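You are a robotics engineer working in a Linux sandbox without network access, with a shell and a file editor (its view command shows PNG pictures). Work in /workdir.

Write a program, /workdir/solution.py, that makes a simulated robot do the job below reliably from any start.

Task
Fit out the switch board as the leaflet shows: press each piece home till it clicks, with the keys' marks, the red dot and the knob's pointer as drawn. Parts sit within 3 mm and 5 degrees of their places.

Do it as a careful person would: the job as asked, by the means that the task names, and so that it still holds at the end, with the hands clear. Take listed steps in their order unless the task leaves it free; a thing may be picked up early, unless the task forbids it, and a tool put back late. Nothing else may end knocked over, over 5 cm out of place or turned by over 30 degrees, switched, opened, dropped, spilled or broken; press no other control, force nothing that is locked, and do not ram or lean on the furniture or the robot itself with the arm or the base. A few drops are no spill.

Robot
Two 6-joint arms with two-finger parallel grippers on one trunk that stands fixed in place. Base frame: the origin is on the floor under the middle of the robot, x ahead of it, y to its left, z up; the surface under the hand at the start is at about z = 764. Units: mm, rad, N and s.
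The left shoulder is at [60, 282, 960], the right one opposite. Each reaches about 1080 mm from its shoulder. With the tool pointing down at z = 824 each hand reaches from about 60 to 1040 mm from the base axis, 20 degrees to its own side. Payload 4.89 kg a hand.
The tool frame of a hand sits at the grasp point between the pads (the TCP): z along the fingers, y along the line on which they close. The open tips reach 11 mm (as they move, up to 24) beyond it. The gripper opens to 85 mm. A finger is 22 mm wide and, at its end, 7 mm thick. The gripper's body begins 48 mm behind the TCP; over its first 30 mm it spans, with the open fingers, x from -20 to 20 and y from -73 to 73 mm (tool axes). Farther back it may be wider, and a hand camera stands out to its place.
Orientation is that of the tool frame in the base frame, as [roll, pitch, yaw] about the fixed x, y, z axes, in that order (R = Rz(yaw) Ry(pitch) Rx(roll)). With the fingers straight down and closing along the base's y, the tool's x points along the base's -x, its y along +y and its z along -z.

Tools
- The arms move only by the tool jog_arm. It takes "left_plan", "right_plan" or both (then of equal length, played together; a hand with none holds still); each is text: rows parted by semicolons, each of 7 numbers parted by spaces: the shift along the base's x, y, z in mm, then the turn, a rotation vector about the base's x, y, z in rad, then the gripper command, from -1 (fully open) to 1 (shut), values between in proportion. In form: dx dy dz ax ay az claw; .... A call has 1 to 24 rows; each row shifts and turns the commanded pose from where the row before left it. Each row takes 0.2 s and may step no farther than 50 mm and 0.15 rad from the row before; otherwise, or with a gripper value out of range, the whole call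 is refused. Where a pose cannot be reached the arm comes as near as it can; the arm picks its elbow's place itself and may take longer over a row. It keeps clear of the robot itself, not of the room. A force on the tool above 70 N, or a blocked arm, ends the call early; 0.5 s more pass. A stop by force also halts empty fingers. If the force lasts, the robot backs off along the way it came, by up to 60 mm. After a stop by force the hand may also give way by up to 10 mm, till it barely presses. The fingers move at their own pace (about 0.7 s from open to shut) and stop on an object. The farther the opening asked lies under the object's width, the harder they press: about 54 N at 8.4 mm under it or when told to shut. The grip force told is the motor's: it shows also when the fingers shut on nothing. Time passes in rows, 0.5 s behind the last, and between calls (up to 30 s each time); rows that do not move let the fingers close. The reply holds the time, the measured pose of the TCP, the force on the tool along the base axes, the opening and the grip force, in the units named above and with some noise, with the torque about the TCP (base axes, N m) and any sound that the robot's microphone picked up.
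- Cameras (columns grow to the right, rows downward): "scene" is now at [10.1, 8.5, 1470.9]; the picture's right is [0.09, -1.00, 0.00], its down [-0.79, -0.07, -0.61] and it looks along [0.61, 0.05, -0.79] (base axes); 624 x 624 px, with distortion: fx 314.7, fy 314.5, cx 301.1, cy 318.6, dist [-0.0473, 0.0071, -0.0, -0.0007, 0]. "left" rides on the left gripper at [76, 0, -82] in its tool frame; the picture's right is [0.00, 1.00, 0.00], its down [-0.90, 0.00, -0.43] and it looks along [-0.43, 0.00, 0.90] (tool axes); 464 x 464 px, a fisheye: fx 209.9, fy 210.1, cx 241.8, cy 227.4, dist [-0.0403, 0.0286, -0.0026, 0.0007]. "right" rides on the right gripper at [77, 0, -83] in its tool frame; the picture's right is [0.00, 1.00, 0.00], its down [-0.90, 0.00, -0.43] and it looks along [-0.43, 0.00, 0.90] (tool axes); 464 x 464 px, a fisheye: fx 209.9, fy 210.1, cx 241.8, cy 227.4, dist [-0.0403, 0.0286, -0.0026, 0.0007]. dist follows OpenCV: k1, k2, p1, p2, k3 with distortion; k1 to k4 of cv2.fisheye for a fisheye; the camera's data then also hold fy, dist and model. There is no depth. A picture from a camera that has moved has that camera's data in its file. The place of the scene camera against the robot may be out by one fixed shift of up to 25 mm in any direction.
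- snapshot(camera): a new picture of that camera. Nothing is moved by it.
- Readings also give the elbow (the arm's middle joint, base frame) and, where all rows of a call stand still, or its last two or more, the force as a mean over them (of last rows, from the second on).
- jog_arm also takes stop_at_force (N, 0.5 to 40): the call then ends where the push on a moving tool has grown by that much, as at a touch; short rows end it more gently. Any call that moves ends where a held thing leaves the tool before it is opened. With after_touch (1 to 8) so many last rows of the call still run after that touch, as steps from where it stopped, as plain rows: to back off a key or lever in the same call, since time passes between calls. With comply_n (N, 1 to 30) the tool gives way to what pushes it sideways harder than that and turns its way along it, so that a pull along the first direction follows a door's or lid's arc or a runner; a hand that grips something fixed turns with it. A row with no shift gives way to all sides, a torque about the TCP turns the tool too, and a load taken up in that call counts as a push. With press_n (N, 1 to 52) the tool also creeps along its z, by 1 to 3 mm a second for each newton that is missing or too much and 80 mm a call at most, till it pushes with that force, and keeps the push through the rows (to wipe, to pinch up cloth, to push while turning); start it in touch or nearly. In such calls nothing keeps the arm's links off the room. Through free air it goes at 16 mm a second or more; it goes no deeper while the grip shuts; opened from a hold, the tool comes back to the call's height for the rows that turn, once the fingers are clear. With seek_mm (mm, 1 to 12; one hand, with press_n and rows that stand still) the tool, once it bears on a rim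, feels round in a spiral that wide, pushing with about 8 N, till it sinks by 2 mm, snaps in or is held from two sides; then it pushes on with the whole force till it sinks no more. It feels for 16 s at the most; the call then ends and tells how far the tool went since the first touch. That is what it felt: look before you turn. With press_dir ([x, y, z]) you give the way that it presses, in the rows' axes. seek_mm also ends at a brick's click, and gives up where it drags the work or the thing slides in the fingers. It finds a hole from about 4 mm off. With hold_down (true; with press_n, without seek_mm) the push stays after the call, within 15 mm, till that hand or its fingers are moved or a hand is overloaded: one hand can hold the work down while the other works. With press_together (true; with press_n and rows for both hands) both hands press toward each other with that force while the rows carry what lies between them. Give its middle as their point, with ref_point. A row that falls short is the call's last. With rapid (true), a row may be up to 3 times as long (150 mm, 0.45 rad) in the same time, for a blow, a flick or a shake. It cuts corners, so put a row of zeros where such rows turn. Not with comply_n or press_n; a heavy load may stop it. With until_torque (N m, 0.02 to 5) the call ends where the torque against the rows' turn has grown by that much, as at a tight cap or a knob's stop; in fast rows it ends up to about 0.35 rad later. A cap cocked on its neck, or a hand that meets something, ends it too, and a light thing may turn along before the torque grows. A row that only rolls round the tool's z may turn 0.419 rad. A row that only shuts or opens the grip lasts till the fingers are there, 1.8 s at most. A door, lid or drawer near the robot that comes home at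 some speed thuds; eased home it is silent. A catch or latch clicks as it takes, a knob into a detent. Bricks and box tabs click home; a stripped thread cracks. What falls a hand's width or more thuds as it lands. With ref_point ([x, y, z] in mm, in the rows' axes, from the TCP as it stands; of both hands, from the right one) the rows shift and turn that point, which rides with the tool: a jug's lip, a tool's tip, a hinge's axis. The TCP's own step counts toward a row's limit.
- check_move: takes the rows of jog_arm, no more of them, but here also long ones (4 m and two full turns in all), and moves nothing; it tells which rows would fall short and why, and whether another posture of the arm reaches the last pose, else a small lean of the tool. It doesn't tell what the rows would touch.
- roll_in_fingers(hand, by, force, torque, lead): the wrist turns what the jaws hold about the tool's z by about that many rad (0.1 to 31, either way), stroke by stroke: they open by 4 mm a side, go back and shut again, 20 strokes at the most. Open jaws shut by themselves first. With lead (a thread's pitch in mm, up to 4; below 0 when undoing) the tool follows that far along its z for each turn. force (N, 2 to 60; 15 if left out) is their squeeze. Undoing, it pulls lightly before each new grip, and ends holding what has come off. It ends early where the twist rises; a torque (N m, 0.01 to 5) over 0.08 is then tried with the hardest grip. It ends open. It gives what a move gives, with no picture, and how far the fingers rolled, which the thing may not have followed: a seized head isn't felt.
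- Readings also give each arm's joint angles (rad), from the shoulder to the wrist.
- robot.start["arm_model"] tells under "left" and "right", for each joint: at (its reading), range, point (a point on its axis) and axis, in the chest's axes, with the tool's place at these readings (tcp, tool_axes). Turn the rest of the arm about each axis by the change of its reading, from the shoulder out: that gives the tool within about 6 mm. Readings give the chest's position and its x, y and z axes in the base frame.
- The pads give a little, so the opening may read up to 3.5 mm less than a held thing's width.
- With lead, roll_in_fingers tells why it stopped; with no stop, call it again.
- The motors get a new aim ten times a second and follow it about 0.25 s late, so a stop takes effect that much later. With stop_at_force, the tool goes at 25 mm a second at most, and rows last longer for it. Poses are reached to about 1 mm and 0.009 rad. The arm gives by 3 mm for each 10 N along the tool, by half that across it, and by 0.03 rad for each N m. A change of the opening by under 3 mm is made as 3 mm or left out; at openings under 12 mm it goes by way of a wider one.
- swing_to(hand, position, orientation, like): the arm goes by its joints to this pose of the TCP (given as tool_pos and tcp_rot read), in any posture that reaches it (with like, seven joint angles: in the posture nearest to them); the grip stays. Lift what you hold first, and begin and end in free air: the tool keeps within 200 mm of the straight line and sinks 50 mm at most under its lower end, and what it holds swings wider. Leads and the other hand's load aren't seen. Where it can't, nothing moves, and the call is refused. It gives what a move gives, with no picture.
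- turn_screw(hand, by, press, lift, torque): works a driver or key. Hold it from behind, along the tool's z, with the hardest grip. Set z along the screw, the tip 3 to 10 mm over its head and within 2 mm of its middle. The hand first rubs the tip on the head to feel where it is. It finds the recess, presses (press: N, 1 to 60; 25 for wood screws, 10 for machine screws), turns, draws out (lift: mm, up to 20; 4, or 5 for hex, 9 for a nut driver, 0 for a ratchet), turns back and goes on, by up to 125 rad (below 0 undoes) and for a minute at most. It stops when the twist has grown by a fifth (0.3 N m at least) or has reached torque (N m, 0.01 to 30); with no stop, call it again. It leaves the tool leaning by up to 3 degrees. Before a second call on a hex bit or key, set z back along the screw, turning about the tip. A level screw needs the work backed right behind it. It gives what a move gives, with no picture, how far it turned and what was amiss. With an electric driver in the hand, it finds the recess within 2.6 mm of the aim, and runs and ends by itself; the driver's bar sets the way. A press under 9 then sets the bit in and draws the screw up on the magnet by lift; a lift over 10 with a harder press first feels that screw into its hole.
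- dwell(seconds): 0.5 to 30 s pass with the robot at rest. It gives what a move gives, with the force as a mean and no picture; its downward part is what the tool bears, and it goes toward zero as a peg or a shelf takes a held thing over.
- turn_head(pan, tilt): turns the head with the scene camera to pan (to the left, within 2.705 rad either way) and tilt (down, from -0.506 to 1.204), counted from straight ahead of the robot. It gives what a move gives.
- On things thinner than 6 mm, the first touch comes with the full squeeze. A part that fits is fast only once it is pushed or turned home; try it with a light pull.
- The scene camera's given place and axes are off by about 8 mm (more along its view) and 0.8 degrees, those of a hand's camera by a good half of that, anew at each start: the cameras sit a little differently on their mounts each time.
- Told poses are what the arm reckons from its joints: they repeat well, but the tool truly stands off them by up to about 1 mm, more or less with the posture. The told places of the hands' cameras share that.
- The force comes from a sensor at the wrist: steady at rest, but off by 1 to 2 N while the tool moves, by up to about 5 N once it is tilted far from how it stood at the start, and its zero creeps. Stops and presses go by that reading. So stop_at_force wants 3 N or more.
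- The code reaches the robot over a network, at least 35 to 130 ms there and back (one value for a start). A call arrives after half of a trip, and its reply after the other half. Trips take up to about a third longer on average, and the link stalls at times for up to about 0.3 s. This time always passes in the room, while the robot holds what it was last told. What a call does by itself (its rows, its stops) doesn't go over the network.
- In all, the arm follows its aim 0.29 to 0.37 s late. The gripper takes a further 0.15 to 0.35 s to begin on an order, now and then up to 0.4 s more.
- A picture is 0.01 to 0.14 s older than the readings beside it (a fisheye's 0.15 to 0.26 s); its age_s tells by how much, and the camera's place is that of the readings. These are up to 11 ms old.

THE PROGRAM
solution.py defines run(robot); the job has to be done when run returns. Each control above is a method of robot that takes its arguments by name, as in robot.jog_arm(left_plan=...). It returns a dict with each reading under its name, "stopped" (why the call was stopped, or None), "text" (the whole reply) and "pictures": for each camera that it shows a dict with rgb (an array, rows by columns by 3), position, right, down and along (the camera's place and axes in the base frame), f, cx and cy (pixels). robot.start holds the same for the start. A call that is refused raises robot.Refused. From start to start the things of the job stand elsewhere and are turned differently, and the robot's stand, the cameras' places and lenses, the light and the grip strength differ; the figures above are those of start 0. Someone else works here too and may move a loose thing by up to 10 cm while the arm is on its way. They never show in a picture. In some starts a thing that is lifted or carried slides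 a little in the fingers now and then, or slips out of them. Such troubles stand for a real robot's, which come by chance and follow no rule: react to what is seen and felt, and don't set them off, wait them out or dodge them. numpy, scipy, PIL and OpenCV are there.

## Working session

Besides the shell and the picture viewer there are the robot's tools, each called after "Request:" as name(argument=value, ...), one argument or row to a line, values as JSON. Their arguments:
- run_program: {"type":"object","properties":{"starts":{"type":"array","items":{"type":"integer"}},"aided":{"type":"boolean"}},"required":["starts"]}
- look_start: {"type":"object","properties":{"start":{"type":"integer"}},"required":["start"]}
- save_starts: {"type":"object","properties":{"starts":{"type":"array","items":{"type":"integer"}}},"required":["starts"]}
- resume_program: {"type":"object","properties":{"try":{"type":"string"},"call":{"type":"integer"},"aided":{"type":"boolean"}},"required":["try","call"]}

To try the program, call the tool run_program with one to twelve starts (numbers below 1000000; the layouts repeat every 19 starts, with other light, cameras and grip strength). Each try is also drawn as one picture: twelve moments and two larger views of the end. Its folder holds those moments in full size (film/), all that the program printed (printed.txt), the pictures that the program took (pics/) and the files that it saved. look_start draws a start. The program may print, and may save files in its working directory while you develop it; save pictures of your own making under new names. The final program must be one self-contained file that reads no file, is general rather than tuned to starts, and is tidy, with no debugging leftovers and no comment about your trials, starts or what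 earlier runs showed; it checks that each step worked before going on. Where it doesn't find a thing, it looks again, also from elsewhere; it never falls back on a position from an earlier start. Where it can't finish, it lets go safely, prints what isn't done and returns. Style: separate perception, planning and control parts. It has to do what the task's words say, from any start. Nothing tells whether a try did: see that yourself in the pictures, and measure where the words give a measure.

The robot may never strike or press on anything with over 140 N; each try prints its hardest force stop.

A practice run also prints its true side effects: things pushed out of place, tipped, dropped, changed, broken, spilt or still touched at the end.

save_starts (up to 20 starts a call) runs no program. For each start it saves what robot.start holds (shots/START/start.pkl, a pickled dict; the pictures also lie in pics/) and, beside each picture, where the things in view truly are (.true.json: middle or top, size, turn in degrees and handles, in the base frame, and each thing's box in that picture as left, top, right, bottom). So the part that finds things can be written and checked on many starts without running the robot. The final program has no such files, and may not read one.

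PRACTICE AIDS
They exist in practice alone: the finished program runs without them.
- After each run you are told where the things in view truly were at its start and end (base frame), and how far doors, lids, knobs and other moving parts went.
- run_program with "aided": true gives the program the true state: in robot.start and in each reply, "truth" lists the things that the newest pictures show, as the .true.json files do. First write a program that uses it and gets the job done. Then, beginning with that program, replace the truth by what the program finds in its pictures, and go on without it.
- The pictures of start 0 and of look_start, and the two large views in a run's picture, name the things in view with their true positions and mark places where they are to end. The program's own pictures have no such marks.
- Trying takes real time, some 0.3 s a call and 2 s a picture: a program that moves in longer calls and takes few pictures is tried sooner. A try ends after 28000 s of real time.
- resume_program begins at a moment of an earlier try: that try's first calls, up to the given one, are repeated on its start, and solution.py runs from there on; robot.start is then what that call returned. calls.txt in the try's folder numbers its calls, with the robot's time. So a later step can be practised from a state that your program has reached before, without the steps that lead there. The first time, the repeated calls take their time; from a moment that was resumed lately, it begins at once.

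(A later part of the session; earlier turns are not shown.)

View /workdir/pics/a.png

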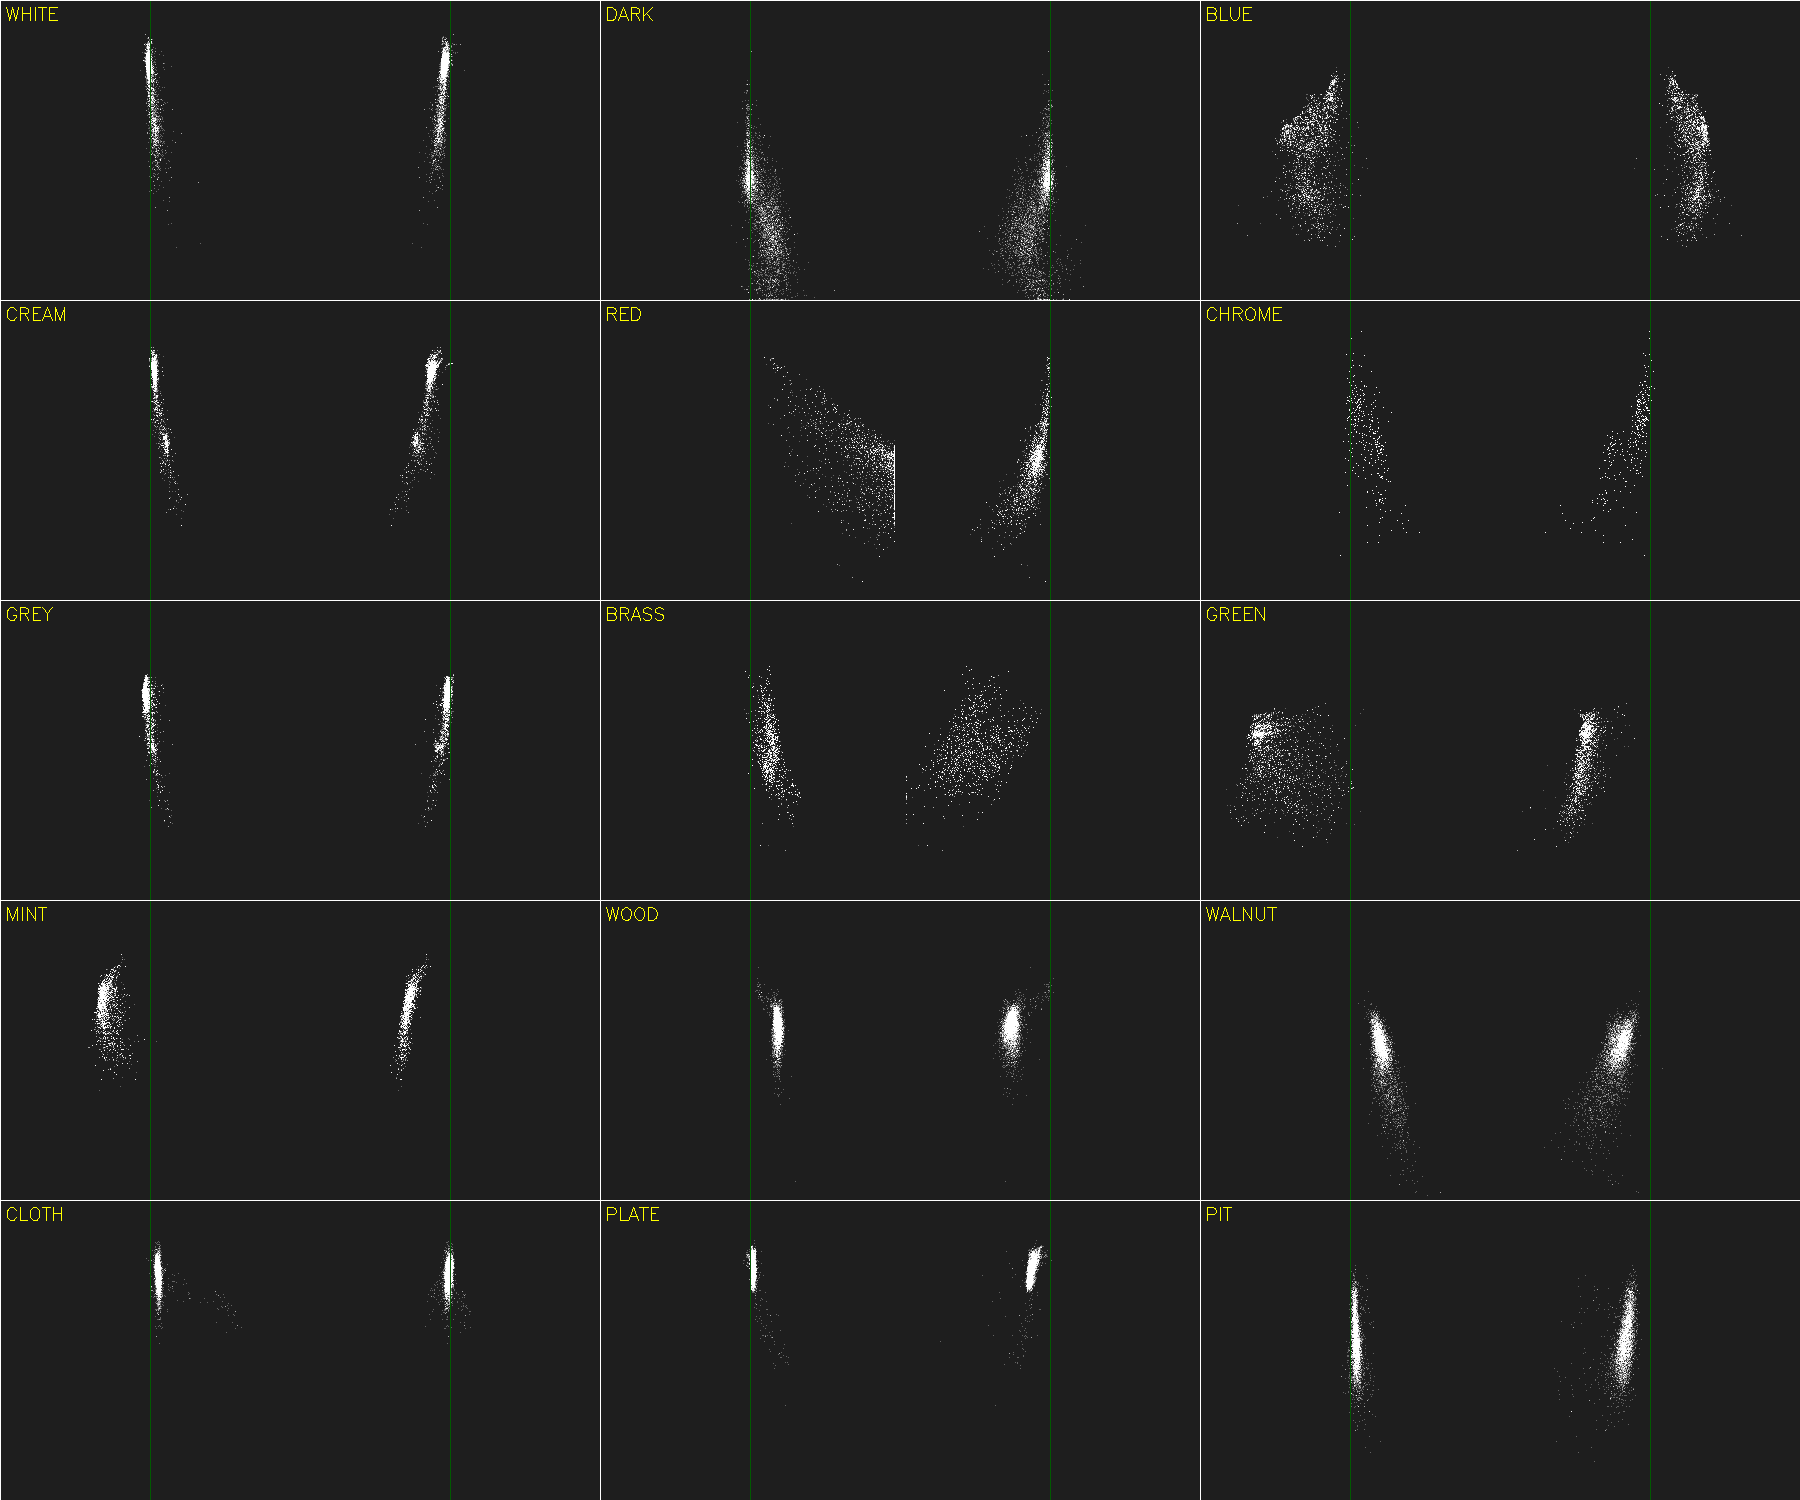

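```bash
cd /workdir && ls -la . src && wc -l src/*.py
```

```text
.:
total 2596
drwxr-xr-x  7 agent agent    4096 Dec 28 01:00 .
drwxr-xr-x 22 root  root     4096 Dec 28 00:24 ..
-rw-r--r--  1 agent agent    6803 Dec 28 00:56 calib.pkl
-rw-r--r--  1 agent agent    1468 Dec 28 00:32 camlib.py
-rw-r--r--  1 agent agent 2533859 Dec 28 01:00 colours.pkl
-rw-r--r--  1 agent agent     915 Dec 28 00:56 dev.py
-rw-r--r--  1 agent agent     682 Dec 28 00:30 ex1.py
-rw-r--r--  1 agent agent    1208 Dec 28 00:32 ex2.py
-rw-r--r--  1 agent agent     811 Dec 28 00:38 ex3.py
-rw-r--r--  1 agent agent    1356 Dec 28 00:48 ex4.py
-rw-r--r--  1 agent agent    1014 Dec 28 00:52 ex5.py
-rw-r--r--  1 agent agent    1459 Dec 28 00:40 fitlib.py
-rw-r--r--  1 agent agent    1409 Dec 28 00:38 lib0.py
-rw-r--r--  1 agent agent    1952 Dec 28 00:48 lib1.py
-rw-r--r--  1 agent agent    3975 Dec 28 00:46 parts_fit.py
drwxr-xr-x  2 agent agent    4096 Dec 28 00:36 pics
-rw-r--r--  1 agent agent    2541 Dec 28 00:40 plate_fit.py
drwxr-xr-x 17 agent agent    4096 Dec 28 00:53 runs
drwxr-xr-x 21 agent agent    4096 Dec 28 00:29 shots
-rw-r--r--  1 agent agent     322 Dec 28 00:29 show_truth.py
-rw-r--r--  1 agent agent   16012 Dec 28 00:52 solution.py
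drwxr-xr-x  2 agent agent    4096 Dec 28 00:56 src
drwxr-xr-x  3 agent agent    4096 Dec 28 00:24 start0
-rw-r--r--  1 agent agent    1038 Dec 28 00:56 t_calib.py
-rw-r--r--  1 agent agent    2851 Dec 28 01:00 t_label.py
-rw-r--r--  1 agent agent    1240 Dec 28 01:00 t_plot.py

src:
total 52
drwxr-xr-x 2 agent agent  4096 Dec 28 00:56 .
drwxr-xr-x 7 agent agent  4096 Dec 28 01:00 ..
-rw-r--r-- 1 agent agent  9732 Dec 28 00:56 a_geometry.py
-rw-r--r-- 1 agent agent  6754 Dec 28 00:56 b_shapes.py
-rw-r--r-- 1 agent agent 13526 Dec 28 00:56 c_perception.py
-rw-r--r-- 1 agent agent  4658 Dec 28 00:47 d_kinematics.py
  228 src/a_geometry.py
  133 src/b_shapes.py
  269 src/c_perception.py
   94 src/d_kinematics.py
  724 total
```

```bash
cd /workdir && cat src/a_geometry.py src/b_shapes.py
```

```text
"""Fit out the switch board as its leaflet shows.

The file has five parts: geometry, the shapes of the things, perception,
planning and control.  Lengths are in mm, angles in rad, forces in N.  A pose
is a 4 x 4 matrix in the robot's base frame unless its name says otherwise.
"""
import itertools
from dataclasses import dataclass, field
from functools import cached_property, lru_cache

import cv2
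import numpy as np
from scipy import ndimage
from scipy.optimize import least_squares
from scipy.spatial import ConvexHull
from scipy.spatial.transform import Rotation

# =============================================================================
# Geometry
# =============================================================================

X, Y, Z = np.eye(3)


def unit(v):
    v = np.asarray(v, float)
    return v / np.maximum(np.linalg.norm(v, axis=-1, keepdims=True), 1e-12)


def turn(vector):
    """The rotation matrix of a rotation vector."""
    return cv2.Rodrigues(np.asarray(vector, float))[0]


def turn_vector(matrix):
    return Rotation.from_matrix(matrix).as_rotvec()


def pose(rotation=None, position=(0, 0, 0)):
    out = np.eye(4)
    if rotation is not None:
        out[:3, :3] = rotation
    out[:3, 3] = position
    return out


def inverse(p):
    return pose(p[:3, :3].T, -p[:3, :3].T @ p[:3, 3])


def apply(p, points):
    return np.asarray(points, float) @ p[:3, :3].T + p[:3, 3]


def shifted(p, shift):
    return pose(p[:3, :3], p[:3, 3] + shift)


def nudged(p, step):
    """A pose shifted by step[:3] and turned about its own origin by step[3:]."""
    return pose(turn(step[3:]) @ p[:3, :3], p[:3, 3] + step[:3])


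def offset_between(a, b):
    """The step that nudges pose a onto pose b."""
    return np.r_[b[:3, 3] - a[:3, 3], turn_vector(b[:3, :3] @ a[:3, :3].T)]


def wrap(angle):
    return (angle + np.pi) % (2 * np.pi) - np.pi


def angle_between(a, b):
    return float(np.arccos(np.clip(unit(a) @ unit(b), -1, 1)))


def levelling(direction, onto=Z):
    """The shortest rotation that brings a direction onto another."""
    axis = np.cross(unit(direction), onto)
    if np.linalg.norm(axis) < 1e-6:
        axis = np.cross(onto, X if abs(onto[0]) < 0.9 else Y)
    return turn(unit(axis) * angle_between(direction, onto))


def triangle_points(a, b, c, spacing):
    """Evenly spread points on a triangle."""
    area = np.linalg.norm(np.cross(b - a, c - a)) / 2
    count = max(1, int(round(area / spacing ** 2)))
    k = np.arange(count)
    s, t = np.sqrt((k + 0.5) / count), (k * 0.618034 + 0.5) % 1
    return a + s[:, None] * ((b - a) * (1 - t[:, None]) + (c - a) * t[:, None]), area / count


class Solid:
    """The convex hull of some points, rounded off by a radius, in one colour."""

    def __init__(self, points, colour, radius=0.0):
        self.points = np.asarray(points, float)
        self.colour, self.radius = colour, radius
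        self.hull = ConvexHull(self.points)
        self.planes = np.unique(self.hull.equations.round(5) + 0.0, axis=0)
        self.planes[:, 3] -= radius
        self.rim = None

    def edge_samples(self, spacing):
        """Rows of point, direction and the normals of the two faces that meet there."""
        hull, rows = self.hull, []
        for a, neighbours in enumerate(hull.neighbors):
            for corner, b in enumerate(neighbours):
                na, nb = hull.equations[a, :3], hull.equations[b, :3]
                if a < b and na @ nb < 0.99995:
                    p, q = self.points[np.delete(hull.simplices[a], corner)]
                    length = np.linalg.norm(q - p)
                    count = max(1, int(round(length / spacing))) if length > 0.5 else 0
                    rows += [[p + (k + 0.5) / count * (q - p), (q - p) / length, na, nb] for k in range(count)]
        return np.array(rows)

    def surface_samples(self, spacing):
        """Points on the faces, their normals and the area that each stands for."""
        points, normals, areas = [], [], []
        for simplex, plane in zip(self.hull.simplices, self.hull.equations):
            spread, area = triangle_points(*self.points[simplex], spacing)
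            points.append(spread + self.radius * plane[:3])
            normals.append(np.tile(plane[:3], (len(spread), 1)))
            areas.append(np.full(len(spread), area))
        return np.vstack(points), np.vstack(normals), np.concatenate(areas)


def box(xs, ys, zs, colour, radius=0.0):
    """A box; each extent is a (low, high) pair or a width about zero."""
    spans = [(-s / 2, s / 2) if np.isscalar(s) else s for s in (xs, ys, zs)]
    spans = [(low + radius, high - radius) for low, high in spans]
    return Solid(list(itertools.product(*spans)), colour, radius)


def lathe(profile, colour, centre=(0, 0), sides=20):
    """A convex round body about z, from (radius, z) pairs."""
    angles = np.arange(sides) * 2 * np.pi / sides
    grow = 2 / (1 + np.cos(np.pi / sides))
    return Solid([(centre[0] + grow * r * np.cos(a), centre[1] + grow * r * np.sin(a), z)
                  for r, z in profile for a in angles], colour)


def moved(solid, p):
    return Solid(apply(p, solid.points), solid.colour, solid.radius)


class Shape:
    """A rigid union of solids, with samples of its edges and its surface."""

    def __init__(self, solids, spacing=2.0):
        self.solids, self.spacing = solids, spacing
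        self.planes = np.vstack([s.planes for s in solids]).astype(np.float32)
        self.first_plane = np.cumsum([0] + [len(s.planes) for s in solids[:-1]])
        self.colours = np.array([s.colour for s in solids])
        corners = np.vstack([s.points + s.radius * d for s in solids for d in np.r_[np.eye(3), -np.eye(3)]])
        self.corners = corners[ConvexHull(corners).vertices]
        self.centre = (corners.min(0) + corners.max(0)) / 2
        self.reach = np.linalg.norm(corners - self.centre, axis=1).max()

    @cached_property
    def edges(self):
        """Edge samples, the solid that each belongs to and its rounding."""
        edges = [s.edge_samples(self.spacing) for s in self.solids]
        owner = np.concatenate([np.full(len(e), i) for i, e in enumerate(edges)])
        return np.vstack(edges), owner, np.array([s.radius for s in self.solids])[owner]

    @cached_property
    def surface(self):
        """Points on the outer surface, their normals, areas and solids."""
        faces = [s.surface_samples(self.spacing) for s in self.solids]
        owner = np.concatenate([np.full(len(f[0]), i) for i, f in enumerate(faces)])
        points, normals, areas = (np.concatenate([f[k] for f in faces]) for k in range(3))
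        outer = self.depth_inside(points + 0.03 * normals) < 0
        return points[outer], normals[outer], areas[outer], owner[outer]

    def depth_inside(self, points):
        """How deep points lie in the shape; negative outside."""
        outside = points @ self.planes[:, :3].T + self.planes[:, 3]
        return -np.maximum.reduceat(outside, self.first_plane, axis=1).min(axis=1)

    def crossings(self, points, eye, margin):
        """Where the line from each point (0) to the eye (1) enters and leaves each solid."""
        normals = self.planes[:, :3].T
        start = points.astype(np.float32) @ normals + (self.planes[:, 3] - np.float32(margin))
        slope = (eye - points).astype(np.float32) @ normals
        slope[np.abs(slope) < 1e-6] = 1e-6
        at = -start / slope
        return (np.maximum.reduceat(np.where(slope < 0, at, -9), self.first_plane, axis=1),
                np.minimum.reduceat(np.where(slope > 0, at, 1), self.first_plane, axis=1))

    def hides(self, points, eye, owner=None, margin=-0.15):
        """Whether the shape stands between each point and the eye."""
        enter, leave = self.crossings(points, eye, margin)
        hit = np.maximum(enter, 0) < leave
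        if owner is not None:
            hit[np.arange(len(points)), owner] = False
        return hit.any(axis=1)

    def colour_along(self, points, eye):
        """The colour that the eye sees toward each point, or -1 where it looks past the shape."""
        enter, leave = self.crossings(points, eye, 0.0)
        nearness = np.where(enter < leave, leave, -np.inf)
        return np.where(np.isfinite(nearness.max(1)), self.colours[nearness.argmax(1)], -1)

    def visible_edges(self, eye):
        """Edge samples seen from an eye: points, outward normals across the line of sight, outline flags."""
        samples, owner, radius = self.edges
        points, along, na, nb = samples.transpose(1, 0, 2)
        sight = unit(eye - points)
        facing_a, facing_b = (na * sight).sum(1), (nb * sight).sum(1)
        outline = (facing_a > 0) != (facing_b > 0)
        crease = (np.minimum(facing_a, facing_b) > 0.25) & ((na * nb).sum(1) < 0.5) & (radius < 1.6)
        index = np.flatnonzero((outline | crease) & (np.abs((along * sight).sum(1)) < 0.93))
        middle = unit(na + nb)[index]
        out = unit(np.cross(along[index], sight[index]))
        out *= np.where((out * middle).sum(1) < 0, -1, 1)[:, None]
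        points = points[index] + radius[index, None] * np.where(outline[index, None], out, middle)
        seen = ~self.hides(points, eye, owner[index])
        return points[seen], along[index][seen], out[seen], outline[index][seen]

    def visible_surface(self, eye):
        """Surface samples seen from an eye: points, colours and the area that each shows."""
        points, normals, areas, owner = self.surface
        facing = (normals * unit(eye - points)).sum(1)
        index = np.flatnonzero(facing > 0.05)
        index = index[~self.hides(points[index], eye, owner[index])]
        return points[index], self.colours[owner[index]], (areas * facing)[index]


# =============================================================================
# The things of the job
# =============================================================================

(WHITE, DARK, BLUE, CREAM, RED, CHROME, GREY, BRASS, GREEN, MINT,
 WOOD, WALNUT, CLOTH, PLATE, PIT) = range(15)

# The board's frame lies in the middle of its cover plate: x toward the keys'
# row, y to the left.  Heights of the surfaces around it, in that frame:
TABLE_LEVEL, WOOD_LEVEL, TRAY_LEVEL = -48.0, -40.0, -34.0
TABLE_HEIGHT = 764.0


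def wedge(section, width, colour):
    """A prism along y with a given (x, z) section."""
    return Solid([(x, y, z) for x, z in section for y in (-width / 2, width / 2)], colour)


def disc(radius, level, colour, centre):
    return lathe([(radius, level), (radius, level + 0.05)], colour, centre, 12)


def rocker_switch(colour, mark):
    return [box(38, 19, (-16, 0), DARK, 0.8), box(44, 24, (0, 11), colour, 0.8),
            wedge([(-17, 11), (-17, 12.2), (0, 13.2), (0, 11)], 17, colour),
            wedge([(17, 11), (16.6, 17.8), (0, 13.2), (0, 11)], 17, colour), mark]


@dataclass
class Pinch:
    """A way to take a part: between two faces, or across a round body."""
    axis: int          # the part's axis along which the jaws close
    width: float
    middle: float      # the height of the middle of what the pads meet
    size: tuple        # of what the pads meet: across, and along the part's z


@dataclass(eq=False)
class Kind:
    """A sort of part.  Its frame sits on its seating face, turned as the leaflet shows it."""
    name: str
    shape: Shape
    symmetry: int      # how many turns about z look alike; 0 for a round part
    depth: float       # how far it reaches into its seat
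    pinches: list
    top: float         # the height at which it is pressed


KEY = Kind("piano switch", Shape(rocker_switch(WHITE, box((-14.2, -9.2), 11, (12.7, 12.75), RED))), 1, 16,
           [Pinch(0, 44, 5.5, (24, 11)), Pinch(1, 24, 5.5, (44, 11))], 15)
BELL = Kind("bell push", Shape(rocker_switch(BLUE, disc(5, 13, WHITE, (-9, 0)))), 1, 16, KEY.pinches, 15)
FUSE = Kind("china fuse", Shape([box(36, 16, (-16, 0), CREAM, 0.8), box(44, 22, (0, 5), CREAM, 0.8),
                                 box(33, 13, (3, 21), CREAM, 2.5),
                                 box((18, 18.2), 8, (-13, -4), BRASS), box((-18.2, -18), 8, (-13, -4), BRASS)]),
            2, 16, [Pinch(0, 44, 2.5, (22, 5)), Pinch(1, 22, 2.5, (44, 5))], 21)
PILOT = Kind("pilot lamp", Shape([lathe([(7.8, -16), (9, -13), (9, 0)], DARK), lathe([(12.5, 0), (12.5, 3)], CHROME),
                                  lathe([(10.7, 3), (10.7, 11), (9.1, 16), (5.1, 19.2), (1, 20)], RED)]),
             0, 16, [Pinch(1, 25, 1.5, (6, 3))], 20)
REGULATOR = Kind("fan regulator", Shape([box(40, 40, (-16, 0), DARK, 0.5), box(46, 46, (0, 12), GREY, 0.5),
                                         box(5, 8, (12, 22), BRASS), disc(2.3, 12, RED, (17.8, 0))]),
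                 1, 16, [Pinch(0, 46, 6, (46, 12)), Pinch(1, 46, 6, (46, 12))], 12)
SOCKET = Kind("two-pin socket", Shape([box(36, 40, (-16, 0), DARK, 0.5), box(46, 46, (0, 17), WHITE, 0.5),
                                       disc(2.8, 17, DARK, (0, 9.5)), disc(2.8, 17, DARK, (0, -9.5))]),
              2, 16, [Pinch(0, 46, 8.5, (46, 17)), Pinch(1, 46, 8.5, (46, 17))], 17)
KNOB = Kind("fan knob", Shape([lathe([(13, 0), (12, 17.6)], DARK), box((1.1, 11.9), 3.2, (17.9, 17.95), WHITE)]),
            1, 10, [Pinch(1, 26, 9, (6, 17))], 18)
NIGHT = Kind("night lamp", Shape([box(24, 34, (0, 18), GREEN, 2),
                                  lathe([(7, 18), (11.3, 23), (13.3, 30), (11.3, 37.5), (6.5, 43)], MINT)]
                                 + [lathe([(1, -16), (2.4, -12), (2.4, 0)], BRASS, (0, y), 10) for y in (-9.5, 9.5)]),
             2, 16, [Pinch(1, 34, 9, (24, 18))], 43)
KINDS = (KEY, BELL, PILOT, FUSE, SOCKET, REGULATOR, KNOB, NIGHT)


@dataclass(eq=False)
class Seat:
    """A place on the board, with the length and width of its opening."""
    kind: Kind
    position: tuple
    opening: tuple = None
    carrier: Kind = None


# In the order of the leaflet's steps.
SEATS = [Seat(KEY, (36, y, 0), (38.7, 19.7)) for y in (80, 40, 0, -40)] + [
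    Seat(BELL, (36, -80, 0), (38.7, 19.7)),
    Seat(PILOT, (-36, 48, 0), (18.6, 18.6)), Seat(FUSE, (-36, 88, 0), (36.7, 16.7)),
    Seat(SOCKET, (-36, -76, 0), (36.7, 40.7)), Seat(REGULATOR, (-36, -6, 0), (40.7, 40.7)),
    Seat(KNOB, (-36, -6, 12), carrier=REGULATOR), Seat(NIGHT, (-36, -76, 17), carrier=SOCKET)]


def opening_of(seat):
    (x, y, _), (length, width) = seat.position, seat.opening
    if seat.kind.symmetry == 0:
        return lathe([(length / 2, 0), (length / 2, 0.05)], PIT, (x, y))
    return box((x - length / 2, x + length / 2), (y - width / 2, y + width / 2), (0, 0.05), PIT)


COVER = Shape([box(146, 226, (-0.05, 0), PLATE)] + [opening_of(s) for s in SEATS if s.opening], 4.0)

# What the parts stand on and between, from the lowest to the highest.
FURNITURE = [box(330, 700, (TABLE_LEVEL, WOOD_LEVEL), WOOD),
             box((-127, 110), (160, 320), (WOOD_LEVEL, TRAY_LEVEL), WALNUT),
             box((-54, 16), (-320, -170), (WOOD_LEVEL, TRAY_LEVEL), WALNUT),
             box((60, 100), (-275, -215), (WOOD_LEVEL, -24), WALNUT),
             *[box(sorted((58 * i, 90 * i)), sorted((88 * j, 131 * j)), (WOOD_LEVEL, -28), WALNUT)
               for i in (-1, 1) for j in (-1, 1)],
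             box(156, 236, (WOOD_LEVEL, -0.1), WALNUT)]

CAMERA_IN_TOOL = np.array([76.0, 0.0, -82.0])


def finger_reach(gap):
    """How far the finger tips stand beyond the tool's point at an opening."""
    return np.sqrt(57.5 ** 2 - (gap / 2 - 5.6) ** 2) - 33.3


@lru_cache(maxsize=None)
def hand_shape(gap):
    """The gripper in its tool frame, at an opening in whole mm."""
    half, tip = gap / 2, finger_reach(gap)
    elbow = -87 + 14 * (1 - gap / 85)
    sections = [(11, [(half, tip), (half + 7, tip), (half + 12, tip - 8), (half + 14, tip - 38), (half, tip - 38)]),
                (14, [(half + 1, tip - 38), (half + 15, tip - 36), (half + 31, tip - 46), (half + 31, tip - 56),
                      (half + 2, tip - 50)]),
                (19.5, [(7, -76), (17, -83), (half + 14, tip - 47), (half + 8, tip - 38), (half + 1, tip - 43)]),
                (14, [(half + 19, tip - 51), (half + 32, tip - 51), (69, elbow - 5), (38, elbow - 5)])]
    solids = [Solid([(x, side * y, z) for y, z in section for x in (-width, width)], DARK)
              for width, section in sections for side in (-1, 1)]
    palm = Solid([(i * x, j * y, z) for x, y, z in ((20, 28, -48), (22, 40, -72), (32, 40, -97))
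                  for i in (-1, 1) for j in (-1, 1)], DARK)
    return Shape(solids + [palm], 4.0)
```

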